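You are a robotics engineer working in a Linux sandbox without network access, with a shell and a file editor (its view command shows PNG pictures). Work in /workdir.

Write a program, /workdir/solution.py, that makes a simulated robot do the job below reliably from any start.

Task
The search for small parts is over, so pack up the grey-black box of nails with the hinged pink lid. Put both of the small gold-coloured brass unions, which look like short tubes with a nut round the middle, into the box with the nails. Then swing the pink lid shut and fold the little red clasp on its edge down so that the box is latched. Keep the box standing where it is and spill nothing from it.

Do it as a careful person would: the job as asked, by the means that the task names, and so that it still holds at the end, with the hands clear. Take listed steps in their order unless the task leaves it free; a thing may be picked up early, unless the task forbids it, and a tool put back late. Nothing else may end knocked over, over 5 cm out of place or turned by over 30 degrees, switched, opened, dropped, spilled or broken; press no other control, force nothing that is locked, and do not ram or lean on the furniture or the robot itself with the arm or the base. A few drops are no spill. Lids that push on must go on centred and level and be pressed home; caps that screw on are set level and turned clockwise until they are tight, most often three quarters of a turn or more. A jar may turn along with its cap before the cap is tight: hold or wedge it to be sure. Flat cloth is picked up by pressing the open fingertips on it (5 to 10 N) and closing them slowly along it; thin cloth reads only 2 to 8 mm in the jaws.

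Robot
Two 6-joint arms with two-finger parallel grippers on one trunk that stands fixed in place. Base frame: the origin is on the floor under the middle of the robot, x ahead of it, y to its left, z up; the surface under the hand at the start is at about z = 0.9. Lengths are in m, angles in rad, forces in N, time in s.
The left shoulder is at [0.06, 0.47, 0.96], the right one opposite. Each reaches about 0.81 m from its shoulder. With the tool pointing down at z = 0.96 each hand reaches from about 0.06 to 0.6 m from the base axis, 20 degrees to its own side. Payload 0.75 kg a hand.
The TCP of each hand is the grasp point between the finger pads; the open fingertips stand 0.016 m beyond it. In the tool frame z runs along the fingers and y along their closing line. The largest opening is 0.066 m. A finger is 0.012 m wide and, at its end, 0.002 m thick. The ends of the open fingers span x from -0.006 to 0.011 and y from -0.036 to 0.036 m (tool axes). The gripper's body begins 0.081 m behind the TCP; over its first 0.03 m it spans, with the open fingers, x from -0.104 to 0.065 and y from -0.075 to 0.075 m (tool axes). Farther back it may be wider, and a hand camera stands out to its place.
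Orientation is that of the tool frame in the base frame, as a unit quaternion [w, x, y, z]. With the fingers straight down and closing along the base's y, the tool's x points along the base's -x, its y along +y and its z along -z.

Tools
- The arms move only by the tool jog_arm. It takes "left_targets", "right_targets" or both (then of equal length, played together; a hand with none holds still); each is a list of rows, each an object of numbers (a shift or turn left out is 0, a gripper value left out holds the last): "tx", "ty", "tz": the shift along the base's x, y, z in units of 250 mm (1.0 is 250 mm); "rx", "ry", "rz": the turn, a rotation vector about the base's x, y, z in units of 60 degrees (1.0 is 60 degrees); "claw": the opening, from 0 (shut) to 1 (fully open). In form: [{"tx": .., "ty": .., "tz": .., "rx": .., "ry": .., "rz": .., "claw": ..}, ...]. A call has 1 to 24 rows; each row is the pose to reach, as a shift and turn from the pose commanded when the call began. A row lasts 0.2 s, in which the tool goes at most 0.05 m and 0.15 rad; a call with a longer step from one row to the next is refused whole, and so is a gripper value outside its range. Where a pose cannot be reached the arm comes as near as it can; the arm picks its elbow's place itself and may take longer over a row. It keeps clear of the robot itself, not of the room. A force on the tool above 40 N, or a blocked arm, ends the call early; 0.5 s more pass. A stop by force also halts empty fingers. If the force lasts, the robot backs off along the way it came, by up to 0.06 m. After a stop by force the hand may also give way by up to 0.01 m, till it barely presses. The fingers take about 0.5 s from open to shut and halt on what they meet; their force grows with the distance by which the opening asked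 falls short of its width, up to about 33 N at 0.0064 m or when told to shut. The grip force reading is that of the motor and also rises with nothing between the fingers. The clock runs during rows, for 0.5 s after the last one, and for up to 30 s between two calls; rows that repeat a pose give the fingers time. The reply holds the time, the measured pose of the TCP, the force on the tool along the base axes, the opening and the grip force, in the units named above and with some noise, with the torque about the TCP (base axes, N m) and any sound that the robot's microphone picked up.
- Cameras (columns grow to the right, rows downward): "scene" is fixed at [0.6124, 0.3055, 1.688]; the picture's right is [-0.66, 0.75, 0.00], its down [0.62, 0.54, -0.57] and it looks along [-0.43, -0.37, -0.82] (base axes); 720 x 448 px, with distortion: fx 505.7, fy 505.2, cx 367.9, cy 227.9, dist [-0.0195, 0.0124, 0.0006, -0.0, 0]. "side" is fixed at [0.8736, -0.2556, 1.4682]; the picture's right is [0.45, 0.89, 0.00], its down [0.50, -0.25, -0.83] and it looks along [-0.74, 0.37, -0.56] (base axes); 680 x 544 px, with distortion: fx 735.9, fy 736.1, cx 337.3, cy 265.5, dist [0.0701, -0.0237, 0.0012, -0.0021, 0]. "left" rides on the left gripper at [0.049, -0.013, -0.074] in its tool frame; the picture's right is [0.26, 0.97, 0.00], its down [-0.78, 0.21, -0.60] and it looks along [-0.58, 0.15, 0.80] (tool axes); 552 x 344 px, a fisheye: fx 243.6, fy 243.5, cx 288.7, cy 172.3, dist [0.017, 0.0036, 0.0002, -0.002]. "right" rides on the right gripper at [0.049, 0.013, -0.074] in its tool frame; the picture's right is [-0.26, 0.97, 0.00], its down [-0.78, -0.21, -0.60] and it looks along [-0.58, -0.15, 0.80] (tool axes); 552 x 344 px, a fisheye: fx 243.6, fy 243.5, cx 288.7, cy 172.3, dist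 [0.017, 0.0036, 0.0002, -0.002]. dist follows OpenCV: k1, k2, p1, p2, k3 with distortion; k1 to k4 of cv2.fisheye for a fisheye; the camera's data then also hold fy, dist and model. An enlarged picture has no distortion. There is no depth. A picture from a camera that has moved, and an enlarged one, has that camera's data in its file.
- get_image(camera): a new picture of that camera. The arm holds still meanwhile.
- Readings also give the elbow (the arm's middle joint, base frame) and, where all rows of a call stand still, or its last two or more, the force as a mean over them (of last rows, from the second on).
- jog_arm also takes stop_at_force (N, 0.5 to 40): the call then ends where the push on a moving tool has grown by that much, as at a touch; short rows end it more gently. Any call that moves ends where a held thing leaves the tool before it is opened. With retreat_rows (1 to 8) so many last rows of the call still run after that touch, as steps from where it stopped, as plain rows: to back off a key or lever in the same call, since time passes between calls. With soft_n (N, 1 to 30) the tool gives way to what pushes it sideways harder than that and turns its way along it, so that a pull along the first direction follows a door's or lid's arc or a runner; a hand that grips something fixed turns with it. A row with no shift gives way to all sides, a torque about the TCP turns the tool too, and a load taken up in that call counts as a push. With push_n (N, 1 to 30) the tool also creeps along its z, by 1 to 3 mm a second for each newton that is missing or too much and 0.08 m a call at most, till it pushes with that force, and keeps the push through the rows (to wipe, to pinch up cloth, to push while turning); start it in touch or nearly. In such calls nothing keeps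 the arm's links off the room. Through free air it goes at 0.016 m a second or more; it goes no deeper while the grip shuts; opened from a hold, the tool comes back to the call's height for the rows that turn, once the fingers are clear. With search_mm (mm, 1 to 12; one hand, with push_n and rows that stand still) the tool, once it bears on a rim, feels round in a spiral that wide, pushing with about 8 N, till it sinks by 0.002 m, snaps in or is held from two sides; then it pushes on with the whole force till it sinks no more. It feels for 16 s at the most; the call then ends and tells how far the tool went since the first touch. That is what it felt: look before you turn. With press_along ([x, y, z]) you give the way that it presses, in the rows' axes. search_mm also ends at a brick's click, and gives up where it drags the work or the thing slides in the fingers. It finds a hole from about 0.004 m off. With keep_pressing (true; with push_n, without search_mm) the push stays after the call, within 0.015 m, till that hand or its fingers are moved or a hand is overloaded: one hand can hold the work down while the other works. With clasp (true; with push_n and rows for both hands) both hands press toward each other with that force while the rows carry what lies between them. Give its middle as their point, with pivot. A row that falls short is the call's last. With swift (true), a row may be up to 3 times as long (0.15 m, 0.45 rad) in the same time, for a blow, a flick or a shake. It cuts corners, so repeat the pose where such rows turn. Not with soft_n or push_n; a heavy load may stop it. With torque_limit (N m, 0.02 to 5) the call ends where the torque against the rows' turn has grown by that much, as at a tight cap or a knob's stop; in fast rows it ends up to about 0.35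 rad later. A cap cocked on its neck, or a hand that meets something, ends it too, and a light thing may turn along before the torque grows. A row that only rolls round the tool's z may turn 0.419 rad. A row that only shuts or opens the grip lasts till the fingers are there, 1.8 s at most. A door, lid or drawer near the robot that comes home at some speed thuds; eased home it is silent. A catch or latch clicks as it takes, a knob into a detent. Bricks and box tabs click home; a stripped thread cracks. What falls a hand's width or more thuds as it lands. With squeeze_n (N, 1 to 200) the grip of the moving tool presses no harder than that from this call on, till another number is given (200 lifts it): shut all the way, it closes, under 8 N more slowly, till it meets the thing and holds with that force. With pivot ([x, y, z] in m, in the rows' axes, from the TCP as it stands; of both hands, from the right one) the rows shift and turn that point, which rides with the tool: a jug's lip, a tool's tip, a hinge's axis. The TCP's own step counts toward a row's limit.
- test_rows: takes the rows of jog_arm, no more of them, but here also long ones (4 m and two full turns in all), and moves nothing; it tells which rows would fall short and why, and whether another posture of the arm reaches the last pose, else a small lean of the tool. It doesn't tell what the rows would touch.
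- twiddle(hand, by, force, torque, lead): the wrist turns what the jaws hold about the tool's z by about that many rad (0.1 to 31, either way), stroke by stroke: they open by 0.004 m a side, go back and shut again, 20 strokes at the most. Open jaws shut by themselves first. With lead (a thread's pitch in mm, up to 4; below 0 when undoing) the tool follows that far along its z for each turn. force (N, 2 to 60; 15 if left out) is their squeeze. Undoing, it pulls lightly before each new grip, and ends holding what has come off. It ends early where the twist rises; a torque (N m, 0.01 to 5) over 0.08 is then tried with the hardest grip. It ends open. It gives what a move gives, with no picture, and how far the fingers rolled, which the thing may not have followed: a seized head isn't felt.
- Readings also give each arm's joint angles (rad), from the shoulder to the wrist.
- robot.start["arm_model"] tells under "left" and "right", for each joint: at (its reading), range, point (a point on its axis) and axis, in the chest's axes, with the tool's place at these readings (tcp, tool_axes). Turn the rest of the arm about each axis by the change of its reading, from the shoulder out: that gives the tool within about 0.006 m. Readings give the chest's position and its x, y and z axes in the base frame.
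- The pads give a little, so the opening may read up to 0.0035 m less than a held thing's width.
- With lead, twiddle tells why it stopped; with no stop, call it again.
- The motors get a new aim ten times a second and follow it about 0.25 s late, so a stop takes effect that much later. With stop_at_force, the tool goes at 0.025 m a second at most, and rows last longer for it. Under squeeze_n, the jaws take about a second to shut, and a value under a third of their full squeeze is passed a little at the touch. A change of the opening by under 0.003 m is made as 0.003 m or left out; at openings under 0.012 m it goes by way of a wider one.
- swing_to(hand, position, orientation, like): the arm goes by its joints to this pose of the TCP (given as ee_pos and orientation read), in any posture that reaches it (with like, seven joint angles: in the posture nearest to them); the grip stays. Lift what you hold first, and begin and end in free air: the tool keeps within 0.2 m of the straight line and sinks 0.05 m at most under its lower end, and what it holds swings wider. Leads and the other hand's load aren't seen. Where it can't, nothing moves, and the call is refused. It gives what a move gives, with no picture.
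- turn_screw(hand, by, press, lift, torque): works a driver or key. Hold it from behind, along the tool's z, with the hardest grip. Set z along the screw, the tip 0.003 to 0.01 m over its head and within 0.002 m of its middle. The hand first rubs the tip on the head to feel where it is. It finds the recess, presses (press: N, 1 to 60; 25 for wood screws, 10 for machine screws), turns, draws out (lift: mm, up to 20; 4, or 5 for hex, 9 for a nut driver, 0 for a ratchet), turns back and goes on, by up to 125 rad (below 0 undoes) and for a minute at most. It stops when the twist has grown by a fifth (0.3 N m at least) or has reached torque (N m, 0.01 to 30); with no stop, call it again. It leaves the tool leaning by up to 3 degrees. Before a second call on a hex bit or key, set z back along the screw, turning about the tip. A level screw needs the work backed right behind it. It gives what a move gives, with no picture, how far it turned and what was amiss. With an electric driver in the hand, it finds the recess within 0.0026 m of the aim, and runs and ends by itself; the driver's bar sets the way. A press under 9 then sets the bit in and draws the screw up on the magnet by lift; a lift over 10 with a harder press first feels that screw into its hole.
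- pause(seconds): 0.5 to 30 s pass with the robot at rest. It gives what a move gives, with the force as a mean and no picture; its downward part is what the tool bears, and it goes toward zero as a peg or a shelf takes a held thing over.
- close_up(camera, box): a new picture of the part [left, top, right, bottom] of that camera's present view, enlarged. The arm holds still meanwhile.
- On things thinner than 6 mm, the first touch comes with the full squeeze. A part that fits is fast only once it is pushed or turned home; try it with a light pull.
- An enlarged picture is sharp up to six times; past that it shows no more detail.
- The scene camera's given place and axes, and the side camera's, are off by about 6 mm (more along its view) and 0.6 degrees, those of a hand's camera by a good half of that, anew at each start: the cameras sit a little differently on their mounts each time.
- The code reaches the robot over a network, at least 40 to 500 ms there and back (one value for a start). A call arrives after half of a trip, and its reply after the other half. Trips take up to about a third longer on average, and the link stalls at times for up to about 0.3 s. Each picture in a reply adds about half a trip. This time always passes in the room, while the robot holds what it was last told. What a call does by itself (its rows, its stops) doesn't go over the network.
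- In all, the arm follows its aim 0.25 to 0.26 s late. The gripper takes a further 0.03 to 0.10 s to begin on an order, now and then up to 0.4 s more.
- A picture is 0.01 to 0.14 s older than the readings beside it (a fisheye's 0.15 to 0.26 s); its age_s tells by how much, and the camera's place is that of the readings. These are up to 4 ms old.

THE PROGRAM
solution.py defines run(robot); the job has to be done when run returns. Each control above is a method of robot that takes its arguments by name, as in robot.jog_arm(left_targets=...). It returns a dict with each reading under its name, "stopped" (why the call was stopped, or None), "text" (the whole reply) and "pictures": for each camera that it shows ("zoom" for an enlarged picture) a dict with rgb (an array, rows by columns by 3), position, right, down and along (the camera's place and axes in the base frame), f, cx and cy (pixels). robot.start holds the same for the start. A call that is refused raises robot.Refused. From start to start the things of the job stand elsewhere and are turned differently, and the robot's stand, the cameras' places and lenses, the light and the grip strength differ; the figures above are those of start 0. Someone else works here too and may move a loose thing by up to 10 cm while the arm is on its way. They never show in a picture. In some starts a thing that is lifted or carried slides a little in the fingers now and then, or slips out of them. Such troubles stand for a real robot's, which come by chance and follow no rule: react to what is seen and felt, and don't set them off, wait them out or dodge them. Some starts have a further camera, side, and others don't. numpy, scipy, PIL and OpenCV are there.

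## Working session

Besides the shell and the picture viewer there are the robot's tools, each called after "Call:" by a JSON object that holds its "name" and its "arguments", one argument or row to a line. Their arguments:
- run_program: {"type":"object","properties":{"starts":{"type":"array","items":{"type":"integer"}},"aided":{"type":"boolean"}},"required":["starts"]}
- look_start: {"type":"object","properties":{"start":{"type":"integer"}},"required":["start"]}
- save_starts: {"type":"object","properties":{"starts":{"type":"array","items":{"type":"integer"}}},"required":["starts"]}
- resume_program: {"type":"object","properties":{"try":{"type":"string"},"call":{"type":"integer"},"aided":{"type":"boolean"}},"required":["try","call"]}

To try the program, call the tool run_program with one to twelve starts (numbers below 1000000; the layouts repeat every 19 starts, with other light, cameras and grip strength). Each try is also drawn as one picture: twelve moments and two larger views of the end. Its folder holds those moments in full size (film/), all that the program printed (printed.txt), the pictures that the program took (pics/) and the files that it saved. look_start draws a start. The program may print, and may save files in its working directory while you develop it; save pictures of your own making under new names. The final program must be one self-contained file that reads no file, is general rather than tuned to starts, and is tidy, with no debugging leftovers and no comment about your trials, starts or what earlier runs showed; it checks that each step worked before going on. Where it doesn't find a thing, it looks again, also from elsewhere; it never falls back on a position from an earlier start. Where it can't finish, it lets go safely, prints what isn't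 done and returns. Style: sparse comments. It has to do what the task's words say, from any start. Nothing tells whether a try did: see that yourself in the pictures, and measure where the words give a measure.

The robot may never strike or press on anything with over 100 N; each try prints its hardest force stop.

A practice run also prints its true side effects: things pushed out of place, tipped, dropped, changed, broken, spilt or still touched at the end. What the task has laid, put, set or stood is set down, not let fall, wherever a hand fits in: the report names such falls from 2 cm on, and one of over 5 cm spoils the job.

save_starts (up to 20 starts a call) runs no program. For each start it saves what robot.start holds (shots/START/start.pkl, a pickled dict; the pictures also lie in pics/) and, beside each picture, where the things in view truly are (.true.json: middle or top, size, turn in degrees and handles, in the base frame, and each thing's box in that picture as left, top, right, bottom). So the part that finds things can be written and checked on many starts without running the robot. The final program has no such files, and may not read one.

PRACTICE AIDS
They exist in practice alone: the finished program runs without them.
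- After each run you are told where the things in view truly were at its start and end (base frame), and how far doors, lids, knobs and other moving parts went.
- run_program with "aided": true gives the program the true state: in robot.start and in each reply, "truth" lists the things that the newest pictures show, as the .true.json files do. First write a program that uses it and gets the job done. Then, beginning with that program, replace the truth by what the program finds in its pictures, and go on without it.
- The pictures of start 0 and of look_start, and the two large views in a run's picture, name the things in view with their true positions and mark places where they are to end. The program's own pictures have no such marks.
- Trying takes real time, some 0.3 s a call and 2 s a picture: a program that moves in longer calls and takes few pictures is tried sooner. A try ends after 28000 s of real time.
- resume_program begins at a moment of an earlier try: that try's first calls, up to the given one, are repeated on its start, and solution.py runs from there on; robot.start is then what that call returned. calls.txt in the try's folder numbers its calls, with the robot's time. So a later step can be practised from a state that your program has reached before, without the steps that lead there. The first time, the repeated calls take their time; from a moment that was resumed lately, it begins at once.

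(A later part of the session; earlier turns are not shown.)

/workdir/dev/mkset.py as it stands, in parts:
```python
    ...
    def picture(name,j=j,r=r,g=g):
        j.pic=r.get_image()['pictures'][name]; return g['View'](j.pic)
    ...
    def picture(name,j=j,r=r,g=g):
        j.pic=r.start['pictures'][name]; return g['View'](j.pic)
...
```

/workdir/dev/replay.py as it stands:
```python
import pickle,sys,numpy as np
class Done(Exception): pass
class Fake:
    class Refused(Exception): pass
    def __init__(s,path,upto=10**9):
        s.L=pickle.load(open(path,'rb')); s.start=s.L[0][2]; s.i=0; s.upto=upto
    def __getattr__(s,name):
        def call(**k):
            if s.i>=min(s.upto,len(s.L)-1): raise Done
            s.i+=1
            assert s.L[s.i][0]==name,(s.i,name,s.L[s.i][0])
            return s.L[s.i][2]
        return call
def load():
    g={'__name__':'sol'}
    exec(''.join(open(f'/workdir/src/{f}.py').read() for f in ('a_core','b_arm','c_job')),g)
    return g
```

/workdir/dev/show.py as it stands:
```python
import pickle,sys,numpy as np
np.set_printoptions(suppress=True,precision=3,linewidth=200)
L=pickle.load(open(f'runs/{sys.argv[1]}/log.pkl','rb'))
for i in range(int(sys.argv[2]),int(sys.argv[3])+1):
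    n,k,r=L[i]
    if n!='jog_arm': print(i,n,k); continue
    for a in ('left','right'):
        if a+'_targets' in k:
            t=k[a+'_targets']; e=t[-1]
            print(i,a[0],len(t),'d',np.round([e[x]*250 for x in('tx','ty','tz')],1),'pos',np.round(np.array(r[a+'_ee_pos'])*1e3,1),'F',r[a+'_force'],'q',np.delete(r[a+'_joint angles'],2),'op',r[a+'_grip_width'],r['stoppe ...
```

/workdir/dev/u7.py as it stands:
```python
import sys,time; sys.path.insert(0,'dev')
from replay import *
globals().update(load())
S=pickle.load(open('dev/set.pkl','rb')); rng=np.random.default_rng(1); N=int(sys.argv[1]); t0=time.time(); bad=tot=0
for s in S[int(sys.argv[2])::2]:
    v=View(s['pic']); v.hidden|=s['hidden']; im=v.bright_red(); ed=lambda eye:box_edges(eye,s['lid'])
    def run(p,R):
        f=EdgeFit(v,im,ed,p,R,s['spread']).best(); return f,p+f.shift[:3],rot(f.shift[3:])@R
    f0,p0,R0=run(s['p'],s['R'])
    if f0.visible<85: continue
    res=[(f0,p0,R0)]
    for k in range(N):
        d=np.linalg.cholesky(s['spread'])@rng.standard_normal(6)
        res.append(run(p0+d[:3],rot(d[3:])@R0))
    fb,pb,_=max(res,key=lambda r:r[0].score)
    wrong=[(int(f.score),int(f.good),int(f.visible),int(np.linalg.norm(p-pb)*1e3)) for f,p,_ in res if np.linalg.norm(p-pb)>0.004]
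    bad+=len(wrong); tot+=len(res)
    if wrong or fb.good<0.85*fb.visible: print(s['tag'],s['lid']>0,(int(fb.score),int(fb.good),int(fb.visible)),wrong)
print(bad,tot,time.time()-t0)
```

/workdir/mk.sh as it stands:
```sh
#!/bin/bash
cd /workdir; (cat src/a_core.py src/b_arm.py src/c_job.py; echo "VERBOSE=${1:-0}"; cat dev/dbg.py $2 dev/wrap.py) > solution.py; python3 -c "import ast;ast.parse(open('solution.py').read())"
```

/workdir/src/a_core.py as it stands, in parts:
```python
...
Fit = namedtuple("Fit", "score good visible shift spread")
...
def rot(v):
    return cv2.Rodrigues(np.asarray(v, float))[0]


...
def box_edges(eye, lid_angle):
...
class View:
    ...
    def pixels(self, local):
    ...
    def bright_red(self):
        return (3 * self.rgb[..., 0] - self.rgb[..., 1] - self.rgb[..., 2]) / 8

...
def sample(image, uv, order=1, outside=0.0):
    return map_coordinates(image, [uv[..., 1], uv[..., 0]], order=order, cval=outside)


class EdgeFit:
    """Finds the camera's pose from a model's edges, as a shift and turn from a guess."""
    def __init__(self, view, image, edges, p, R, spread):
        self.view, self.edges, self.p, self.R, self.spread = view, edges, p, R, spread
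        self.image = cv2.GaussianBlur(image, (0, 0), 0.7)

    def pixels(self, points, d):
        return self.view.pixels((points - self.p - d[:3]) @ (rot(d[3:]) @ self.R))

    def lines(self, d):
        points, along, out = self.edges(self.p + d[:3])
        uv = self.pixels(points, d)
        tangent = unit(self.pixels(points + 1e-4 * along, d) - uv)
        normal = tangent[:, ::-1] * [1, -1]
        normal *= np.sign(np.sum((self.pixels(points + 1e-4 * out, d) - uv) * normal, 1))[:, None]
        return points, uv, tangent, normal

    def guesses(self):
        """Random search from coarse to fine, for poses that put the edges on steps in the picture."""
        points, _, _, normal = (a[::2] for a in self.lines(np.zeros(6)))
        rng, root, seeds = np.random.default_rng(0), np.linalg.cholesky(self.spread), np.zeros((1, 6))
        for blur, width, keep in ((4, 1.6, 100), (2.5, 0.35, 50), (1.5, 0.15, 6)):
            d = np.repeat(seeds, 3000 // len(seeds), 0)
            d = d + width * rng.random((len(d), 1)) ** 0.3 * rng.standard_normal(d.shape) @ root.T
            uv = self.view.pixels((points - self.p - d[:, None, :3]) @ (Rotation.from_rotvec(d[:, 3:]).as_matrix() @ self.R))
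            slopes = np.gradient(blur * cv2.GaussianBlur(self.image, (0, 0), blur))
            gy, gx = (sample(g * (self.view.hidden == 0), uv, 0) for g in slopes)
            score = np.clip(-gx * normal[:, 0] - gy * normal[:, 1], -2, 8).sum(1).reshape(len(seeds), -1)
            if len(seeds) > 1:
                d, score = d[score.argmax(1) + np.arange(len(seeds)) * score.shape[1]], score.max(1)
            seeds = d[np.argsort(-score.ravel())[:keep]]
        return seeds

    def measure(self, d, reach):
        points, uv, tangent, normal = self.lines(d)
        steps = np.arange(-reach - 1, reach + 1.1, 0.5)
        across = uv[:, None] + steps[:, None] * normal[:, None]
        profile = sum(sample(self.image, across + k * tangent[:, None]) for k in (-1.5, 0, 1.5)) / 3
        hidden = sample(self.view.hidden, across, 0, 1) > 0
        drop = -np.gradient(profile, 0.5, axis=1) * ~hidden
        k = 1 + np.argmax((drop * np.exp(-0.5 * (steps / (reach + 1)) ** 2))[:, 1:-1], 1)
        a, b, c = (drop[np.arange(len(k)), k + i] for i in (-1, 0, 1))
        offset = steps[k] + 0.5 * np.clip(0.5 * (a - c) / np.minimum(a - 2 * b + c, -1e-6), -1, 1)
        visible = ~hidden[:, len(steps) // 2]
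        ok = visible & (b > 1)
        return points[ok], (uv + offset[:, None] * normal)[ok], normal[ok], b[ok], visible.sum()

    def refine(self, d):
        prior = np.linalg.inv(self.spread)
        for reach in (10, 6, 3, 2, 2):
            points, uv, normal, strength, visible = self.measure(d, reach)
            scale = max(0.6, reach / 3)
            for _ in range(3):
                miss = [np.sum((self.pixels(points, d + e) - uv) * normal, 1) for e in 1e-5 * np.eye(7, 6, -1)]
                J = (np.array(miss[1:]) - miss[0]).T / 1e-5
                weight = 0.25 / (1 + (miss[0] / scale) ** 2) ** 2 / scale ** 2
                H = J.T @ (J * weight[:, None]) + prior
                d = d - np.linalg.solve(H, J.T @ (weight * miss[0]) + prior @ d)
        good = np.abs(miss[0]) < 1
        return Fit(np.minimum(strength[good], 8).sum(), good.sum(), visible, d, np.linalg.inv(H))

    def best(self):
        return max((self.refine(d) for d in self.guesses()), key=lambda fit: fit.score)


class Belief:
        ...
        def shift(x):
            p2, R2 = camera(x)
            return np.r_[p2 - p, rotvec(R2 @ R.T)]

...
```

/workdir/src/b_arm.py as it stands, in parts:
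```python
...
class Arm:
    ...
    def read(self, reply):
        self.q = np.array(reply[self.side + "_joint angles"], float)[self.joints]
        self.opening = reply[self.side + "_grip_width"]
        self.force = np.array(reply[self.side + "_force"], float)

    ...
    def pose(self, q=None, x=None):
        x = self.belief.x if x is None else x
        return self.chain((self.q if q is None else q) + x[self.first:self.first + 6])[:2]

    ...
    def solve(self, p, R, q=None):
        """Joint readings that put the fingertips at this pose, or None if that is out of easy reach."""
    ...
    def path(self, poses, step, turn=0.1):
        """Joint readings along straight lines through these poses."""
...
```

```bash
cd /workdir && python3 - <<'E'
s=open('src/a_core.py').read()
a=s.index("    def guesses(self):"); b=s.index("    def measure(self")
s=s[:a]+'''    def misses(self, points, uv, normal, d):
        """How far each edge lies from uv, in pixels, and how that changes with the pose."""
        miss = [np.sum((self.pixels(points, d + e) - uv) * normal, 1) for e in 1e-5 * np.eye(7, 6, -1)]
        return miss[0], (np.array(miss[1:]) - miss[0]).T / 1e-5

    def guesses(self):
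        """Random search from coarse to fine, for poses that put the edges on steps in the picture."""
        points, uv, _, normal = (a[::2] for a in self.lines(np.zeros(6)))
        J = self.misses(points, uv, normal, np.zeros(6))[1]
        rng, seeds = np.random.default_rng(0), np.zeros((1, 6))
        for blur, stride, keep in ((5, np.inf, 64), (4, 3, 32), (3, 2.5, 16), (2, 2, 10), (1.5, 1, 6)):
            root = np.linalg.cholesky(np.linalg.inv(J.T @ J / len(J) / stride ** 2 + self.prior))
            d = seeds[:, None] + np.linspace(0, 2, 4000 // len(seeds))[:, None] ** 0.4 * (
                rng.standard_normal((len(seeds), 4000 // len(seeds), 6)) @ root.T)
            flat = d.reshape(-1, 6)
            uv = self.view.pixels((points - self.p - flat[:, None, :3]) @ (Rotation.from_rotvec(flat[:, 3:]).as_matrix() @ self.R))
            slopes = np.gradient(blur * cv2.GaussianBlur(self.image, (0, 0), blur))
            gy, gx = (sample(g * (self.view.hidden == 0), uv, 0) for g in slopes)
            score = np.clip(-gx * normal[:, 0] - gy * normal[:, 1], -2, 8).sum(1) - np.sum(flat @ self.prior * flat, 1)
            if len(seeds) > 1:
                winners = score.reshape(d.shape[:2]).argmax(1) + np.arange(len(seeds)) * d.shape[1]
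                flat, score = flat[winners], score[winners]
            seeds = flat[np.argsort(-score)[:keep]]
        return seeds

'''+s[b:]
a=s.index("    def refine(self, d):"); b=s.index("    def best(self")
s=s[:a]+'''    def refine(self, d):
        for reach in (7, 5, 3, 3, 2, 2):
            points, uv, normal, strength, visible = self.measure(d, reach)
            scale = max(0.6, reach / 3)
            for _ in range(3):
                miss, J = self.misses(points, uv, normal, d)
                weight = 0.25 / (1 + (miss / scale) ** 2) ** 2 / scale ** 2
                H = J.T @ (J * weight[:, None]) + self.prior
                d = d - np.linalg.solve(H, J.T @ (weight * miss) + self.prior @ d)
        score = np.sum(np.minimum(strength, 8) / (1 + miss ** 4)) - 2 * d @ self.prior @ d
        return Fit(score, np.sum(np.abs(miss) < 1), visible, d, np.linalg.inv(H))

'''+s[b:]
s=s.replace("self.view, self.edges, self.p, self.R, self.spread = view, edges, p, R, spread","self.view, self.edges, self.p, self.R, self.prior = view, edges, p, R, np.linalg.inv(spread)")
open('src/a_core.py','w').write(s)
s=open('dev/u7.py').read()
s=s.replace("fb,pb,_=max(res,key=lambda r:r[0].score)","fb,pb,Rb=max(res,key=lambda r:r[0].score); C=np.array([0.04*(s['lid']>0),0,0.035]); err=lambda p,R:np.linalg.norm((C-p)@R-(C-pb)@Rb)")
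s=s.replace("int(np.linalg.norm(p-pb)*1e3)) for f,p,_ in res if np.linalg.norm(p-pb)>0.004]","int(err(p,R)*1e3)) for f,p,R in res if err(p,R)>0.003]")
s=s.replace("if wrong or fb.good<0.85*fb.visible","if wrong")
open('dev/u7.py','w').write(s)
E
cat > dev/u7.sh <<'E'
export OMP_NUM_THREADS=1; python3 dev/u7.py $1 0 > /tmp/o0 & python3 dev/u7.py $1 1 > /tmp/o1; wait; cat /tmp/o0 /tmp/o1
E
bash dev/u7.sh 6
```

```text
016_start0:67 True (743, 128, 139) [(533, 91, 122, 4)]
016_start0:86 False (468, 73, 90) [(426, 68, 91, 3)]
016_start10:32 True (387, 73, 87) [(371, 62, 71, 17)]
016_start10:50 True (515, 78, 93) [(463, 71, 119, 15), (494, 73, 110, 11), (477, 71, 115, 13), (480, 69, 121, 15), (477, 72, 127, 17)]
016_start15:88 True (609, 92, 100) [(494, 83, 121, 8), (331, 61, 138, 35)]
016_start15:106 False (452, 76, 90) [(449, 71, 89, 3), (405, 66, 87, 7), (450, 72, 89, 4)]
016_start15:125 False (475, 76, 90) [(422, 69, 89, 6)]
shot0: True (729, 113, 116) [(681, 107, 116, 6)]
shot1: True (646, 100, 105) [(638, 97, 104, 3), (635, 96, 105, 4), (630, 95, 105, 6), (610, 95, 105, 6), (642, 97, 106, 5)]
shot2: True (692, 114, 116) [(653, 109, 116, 3)]
shot3: True (670, 111, 113) [(641, 106, 112, 3), (633, 105, 112, 4), (629, 105, 112, 5), (627, 104, 112, 8)]
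shot4: True (639, 92, 94) [(612, 90, 95, 5)]
shot9: True (676, 110, 110) [(536, 100, 113, 44), (606, 104, 110, 3)]
shot10: True (627, 115, 119) [(615, 112, 119, 3), (603, 111, 119, 3), (601, 112, 119, 3), (595, 111, 119, 9), (581, 111, 118, 4)]
shot11: True (486, 92, 94) [(454, 89, 94, 3), (373, 87, 95, 46), (382, 85, 94, 46)]
shot12: True (596, 99, 117) [(494, 97, 118, 18), (550, 103, 118, 13), (522, 95, 118, 12), (525, 95, 118, 13), (547, 108, 118, 20), (540, 99, 118, 12)]
shot14: True (677, 118, 120) [(602, 108, 121, 5), (597, 107, 120, 7)]
shot16: True (635, 113, 114) [(586, 108, 114, 8)]
shot17: True (724, 117, 119) [(649, 108, 119, 7)]
shot18: True (500, 94, 108) [(489, 89, 107, 7), (488, 92, 107, 6), (485, 91, 107, 9), (489, 91, 107, 9), (490, 90, 107, 10)]
shot19: True (653, 114, 117) [(592, 107, 116, 3), (610, 107, 116, 4), (605, 107, 116, 4)]
54 266 61.048964500427246
016_start0:10 True (806, 108, 119) [(705, 105, 132, 6), (636, 84, 111, 3)]
016_start0:30 True (240, 37, 102) [(228, 35, 104, 3), (209, 34, 118, 9), (223, 35, 110, 3), (233, 36, 91, 10), (215, 35, 114, 6), (231, 37, 96, 3)]
016_start0:102 False (458, 73, 89) [(427, 70, 90, 3)]
016_start10:10 True (660, 103, 115) [(518, 83, 117, 3)]
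016_start10:53 True (609, 92, 101) [(488, 77, 110, 7), (547, 87, 110, 7), (525, 84, 110, 7), (534, 86, 108, 6), (543, 85, 110, 7)]
016_start15:109 False (547, 81, 95) [(485, 74, 96, 4), (486, 74, 94, 3)]
shot1: True (701, 104, 108) [(674, 101, 105, 3)]
shot6: True (748, 113, 114) [(655, 103, 114, 7)]
shot8: True (782, 113, 116) [(679, 101, 116, 4), (677, 100, 116, 3)]
shot9: True (634, 116, 120) [(554, 103, 120, 8)]
shot11: True (487, 84, 92) [(481, 82, 89, 3), (476, 82, 89, 4), (469, 82, 90, 3)]
shot14: True (714, 113, 119) [(689, 108, 119, 4), (690, 108, 119, 4)]
shot15: True (610, 98, 101) [(591, 97, 102, 3), (597, 96, 101, 3)]
shot17: True (588, 109, 110) [(478, 95, 110, 3)]
shot19: True (728, 114, 120) [(675, 107, 117, 4), (676, 107, 119, 5)]
32 203 47.98966598510742
```

```bash
cd /workdir && cat > dev/u8.py <<'E'
import sys,time; sys.path.insert(0,'dev')
from replay import *
globals().update(load())
S=pickle.load(open('dev/set.pkl','rb')); rng=np.random.default_rng(1); out=[]
for tag in sys.argv[1:]:
    s=[s for s in S if s['tag']==tag.split('/')[0]][int(tag.split('/')[1]) if '/' in tag else 0]
    v=View(s['pic']); v.hidden|=s['hidden']; im=v.bright_red(); ed=lambda eye:box_edges(eye,s['lid'])
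    def run(p,R):
        f=EdgeFit(v,im,ed,p,R,s['spread']).best(); return f,p+f.shift[:3],rot(f.shift[3:])@R
    res=[run(s['p'],s['R'])]; _,p0,R0=res[0]
    for k in range(10):
        d=np.linalg.cholesky(s['spread'])@rng.standard_normal(6); res.append(run(p0+d[:3],rot(d[3:])@R0))
    res.sort(key=lambda r:-r[0].score); print(tag,[int(r[0].score) for r in res])
    uvs=[v.pixels((ed(p)[0]-p)@R) for f,p,R in (res[0],res[-1])]; uv=np.vstack(uvs)
    lo=np.maximum(uv.min(0)-15,0).astype(int); hi=np.minimum(uv.max(0)+15,v.rgb.shape[1::-1]).astype(int)
    k=min(660/(hi-lo)[0],500/(hi-lo)[1]); im=cv2.resize((v.rgb*(1-.4*v.hidden[...,None]))[lo[1]:hi[1],lo[0]:hi[0]],None,fx=k,fy=k,interpolation=cv2.INTER_CUBIC).clip(0,255).astype(np.uint8)
    for uv,c in zip(uvs,((0,255,0),(0,100,255))):
        for u in uv: cv2.circle(im,tuple(((u-lo+.5)*k-.5).round().astype(int).tolist()),1,c,-1)
    o=np.zeros((500,660,3),np.uint8); o[:im.shape[0],:im.shape[1]]=im[:500,:660]; out.append(o)
out+= [0*out[0]]*(len(out)%2)
cv2.imwrite('v/a.png',np.vstack([np.hstack(out[i:i+2]) for i in range(0,len(out),2)])[...,::-1])
E
python3 dev/u8.py shot3:/1 shot12:/1 016_start15:106 016_start15:88
```

```text
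shot3:/1 [674, 669, 669, 666, 657, 654, 651, 644, 641, 641, 640]
shot12:/1 [610, 602, 599, 591, 589, 585, 520, 499, 494, 492, 480]
016_start15:106 [459, 456, 455, 450, 449, 447, 445, 441, 439, 425, 398]
016_start15:88 [608, 607, 605, 602, 601, 601, 597, 596, 596, 594, 576]
```

View /workdir/v/a.png

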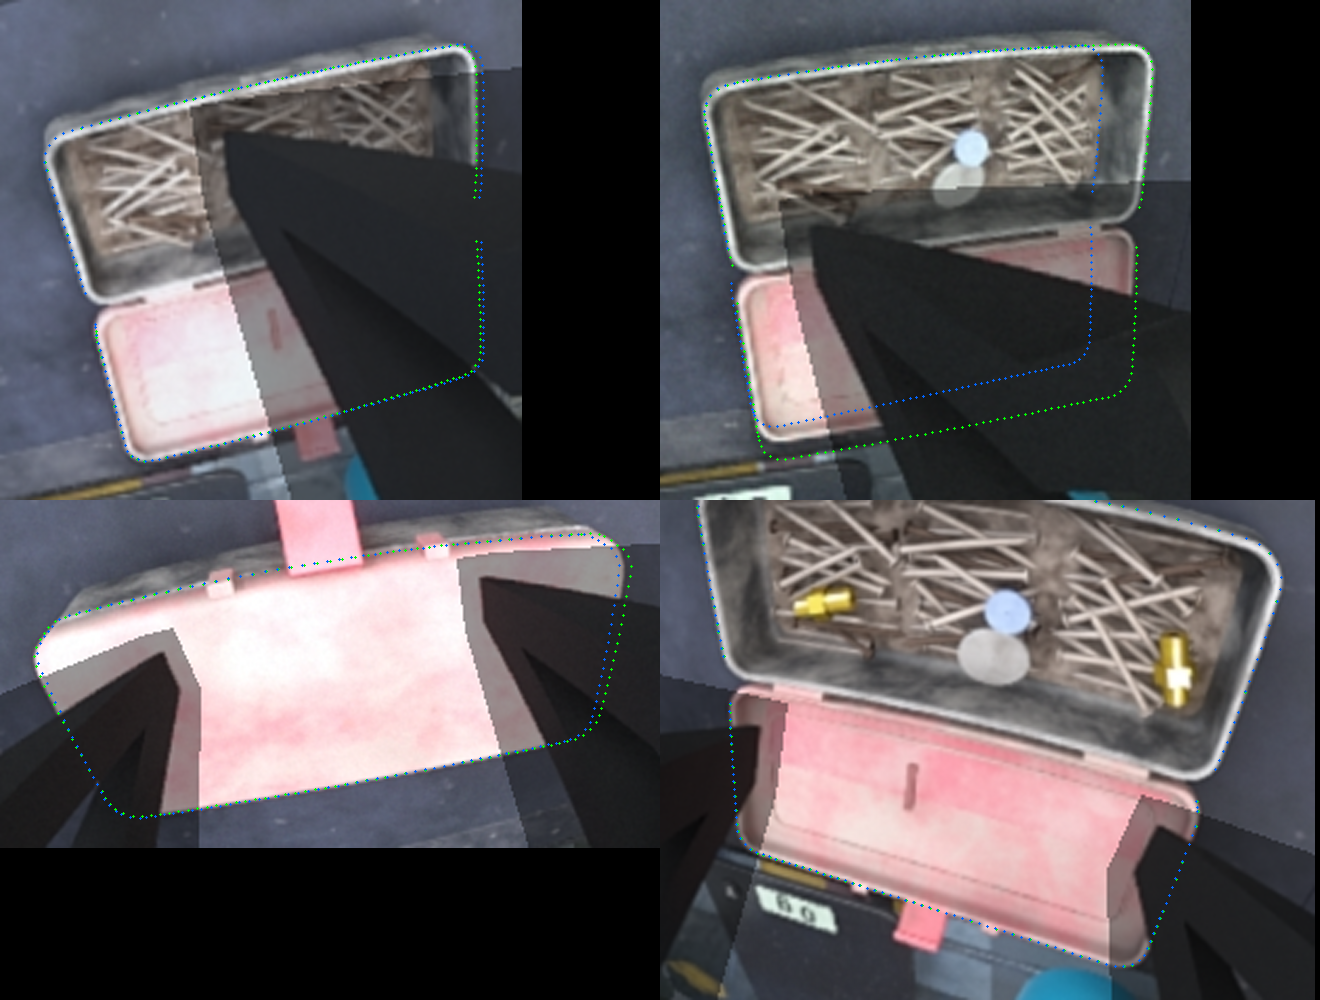

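```bash
cd /workdir && head -8 runs/016_start15/printed.txt | cut -c1-200; python3 dev/show.py 016_start15 46 54 | cut -c1-130;  python3 dev/show.py 016_start15 67 78 | cut -c1-130; python3 dev/ov.py 016_start15 6 46 67 82
```

```text
[6] look l creep 0.5 True [(65, 68, 7.9), (106, 120, 6.1)] box [353.3 -29.2 899.8] -1.7
[10] look r creep 0.5 True [(64, 68, 2.8), (135, 144, 9.0)] box [358.3 -30.2 899.6] -0.7
[16] look r creep 1.0 False [(58, 68, 0.1), (37, 46, 2.0)] box [358.2 -30.2 899.6] -0.8
[16] spot_near [ 502.1 -137.9  905.6] 110 doubt 0.89
[20] look r creep 0.7 False [(40, 74, 4.4)] box [358.2 -30.2 899.6] -0.8
[20] spot_near [ 504.7 -144.9  905.6] 112 doubt 0.23
[26] grip 0.000 -> 0.0126 at [ 147.1 -109.5    3.5] [ 503.8 -141.6  903.1]
[32] grip 0.021 -> 0.0206 at [ 11.3 -66.4  22. ] [368.6 -96.7 921.5]
46 get_image {'camera': 'left'}
47 l 6 d [  6.7   3.7 -53.9] pos [476.9 130.4 939.6] F [3.0, -3.3, 6.1] q [ 0.756  0.559  1.18  -0.209  1.25   1.093] op 0.0351 No
48 l 2 d [ 1.  -3.2  1.5] pos [477.5 131.2 936.7] F [-15.3, 15.9, -4.0] q [ 0.756  0.564  1.18  -0.213  1.251  1.093] op 0.0351 No
49 l 2 d [ 0.  -2.1 -0.2] pos [479.  128.8 937.2] F [-15.9, 15.0, -3.7] q [ 0.757  0.579  1.152 -0.211  1.271  1.087] op 0.0351 No
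50 l 5 d [  2.7   3.7 -17.5] pos [482.4 129.  924.3] F [4.1, -5.7, 6.0] q [ 0.754  0.592  1.173 -0.216  1.229  1.093] op 0.0351 No
51 l 2 d [-0.2 -0.6 18.5] pos [480.8 130.2 920.9] F [18.3, -17.6, 0.2] q [ 0.75   0.59   1.189 -0.209  1.218  1.091] op 0.0351 Non
52 l 2 d [ 1.1 -1.3 -4. ] pos [481.9 131.1 924.6] F [-8.7, 8.9, -5.6] q [ 0.75   0.586  1.185 -0.216  1.223  1.091] op 0.0351 None
53 l 3 d [-0.  0. -0.] pos [483.4 130.3 931.2] F [-4.2, 4.3, -1.9] q [ 0.752  0.576  1.18  -0.22   1.223  1.091] op 0.0 None
54 l 3 d [-0.  0. -0.] pos [483.2 129.6 931.1] F [-2.0, 2.0, 1.7] q [ 0.752  0.576  1.18  -0.216  1.223  1.091] op 0.0351 None
67 get_image {'camera': 'left'}
68 l 6 d [  1.2 -17.6 -51.1] pos [463.8  87.2 939.5] F [3.3, -1.0, 7.0] q [0.665 0.55  1.222 0.297 1.112 2.251] op 0.046 None
69 l 2 d [ 4.1 -1.2  1.6] pos [464.3  87.1 935.4] F [-16.5, 13.6, -2.7] q [0.665 0.559 1.218 0.297 1.114 2.26 ] op 0.046 None
70 l 5 d [  1.1  -7.  -12.6] pos [468.8  80.1 923.5] F [-2.6, 1.3, 2.2] q [0.67  0.592 1.204 0.297 1.084 2.253] op 0.046 None
71 l 2 d [-4.5  1.8 16.3] pos [465.   80.8 919.6] F [19.8, -13.7, -0.3] q [0.674 0.588 1.22  0.295 1.08  2.257] op 0.046 None
72 l 2 d [ 2.8 -1.   6.5] pos [464.6  80.7 922.5] F [0.9, -1.3, -8.1] q [0.674 0.583 1.22  0.297 1.082 2.257] op 0.046 None
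73 l 3 d [-0.  0. -0.] pos [463.7  80.5 923.7] F [-3.0, 1.6, -2.0] q [0.674 0.583 1.218 0.3   1.089 2.255] op 0.0229 None
74 l 7 d [-1.6 18.9 44.1] pos [463.6  97.4 965.6] F [-1.5, -0.9, -8.9] q [0.648 0.517 1.187 0.293 1.194 2.253] op 0.0229 None
75 l 14 d [-106.3  -51.   -18.8] pos [357.7  50.6 971.5] F [-9.8, 15.1, -4.7] q [0.948 0.316 1.487 0.017 0.965 2.609] op 0.0229 No
76 l 3 d [ 2.7 -1.4 -3.5] pos [359.4  46.4 968.1] F [-5.5, 6.8, 0.2] q [0.948 0.333 1.473 0.026 0.962 2.608] op 0.0229 None
77 l 7 d [  3.8  -2.6 -32.6] pos [364.2  42.6 940.6] F [0.2, -1.2, 5.5] q [0.944 0.377 1.503 0.028 0.888 2.599] op 0.0229 None
78 l 3 d [ 0. -0. -0.] pos [364.2  42.7 940.3] F [3.3, -3.4, 1.5] q [0.944 0.377 1.503 0.028 0.888 2.599] op 0.0309 None
6 True x [  1.5   4.5   3.8 -19.6  14.9  -5.1  -6.5   0.6   4.2  -1.4  -1.1  -1.9] tip-raw [ 1.3  4.3 -5.1]
46 False x [ -1.8  10.6  -1.  -24.1   9.8   6.4  -6.5   0.5   4.4  -3.2  -1.2  -2.7] tip-raw [ 2.8  5.7 -4.5]
67 False x [ -1.9  10.3  -0.8 -23.3   9.4   6.1  -6.6   0.4   4.5  -4.4  -1.2  -3.1] tip-raw [ 1.7  5.4 -7.1]
82 False x [ -2.   10.1  -0.7 -22.7   9.2   5.8  -6.6   0.3   4.6  -5.2  -1.4  -3.5] tip-raw [ 4.6  3.7 -6. ]
```

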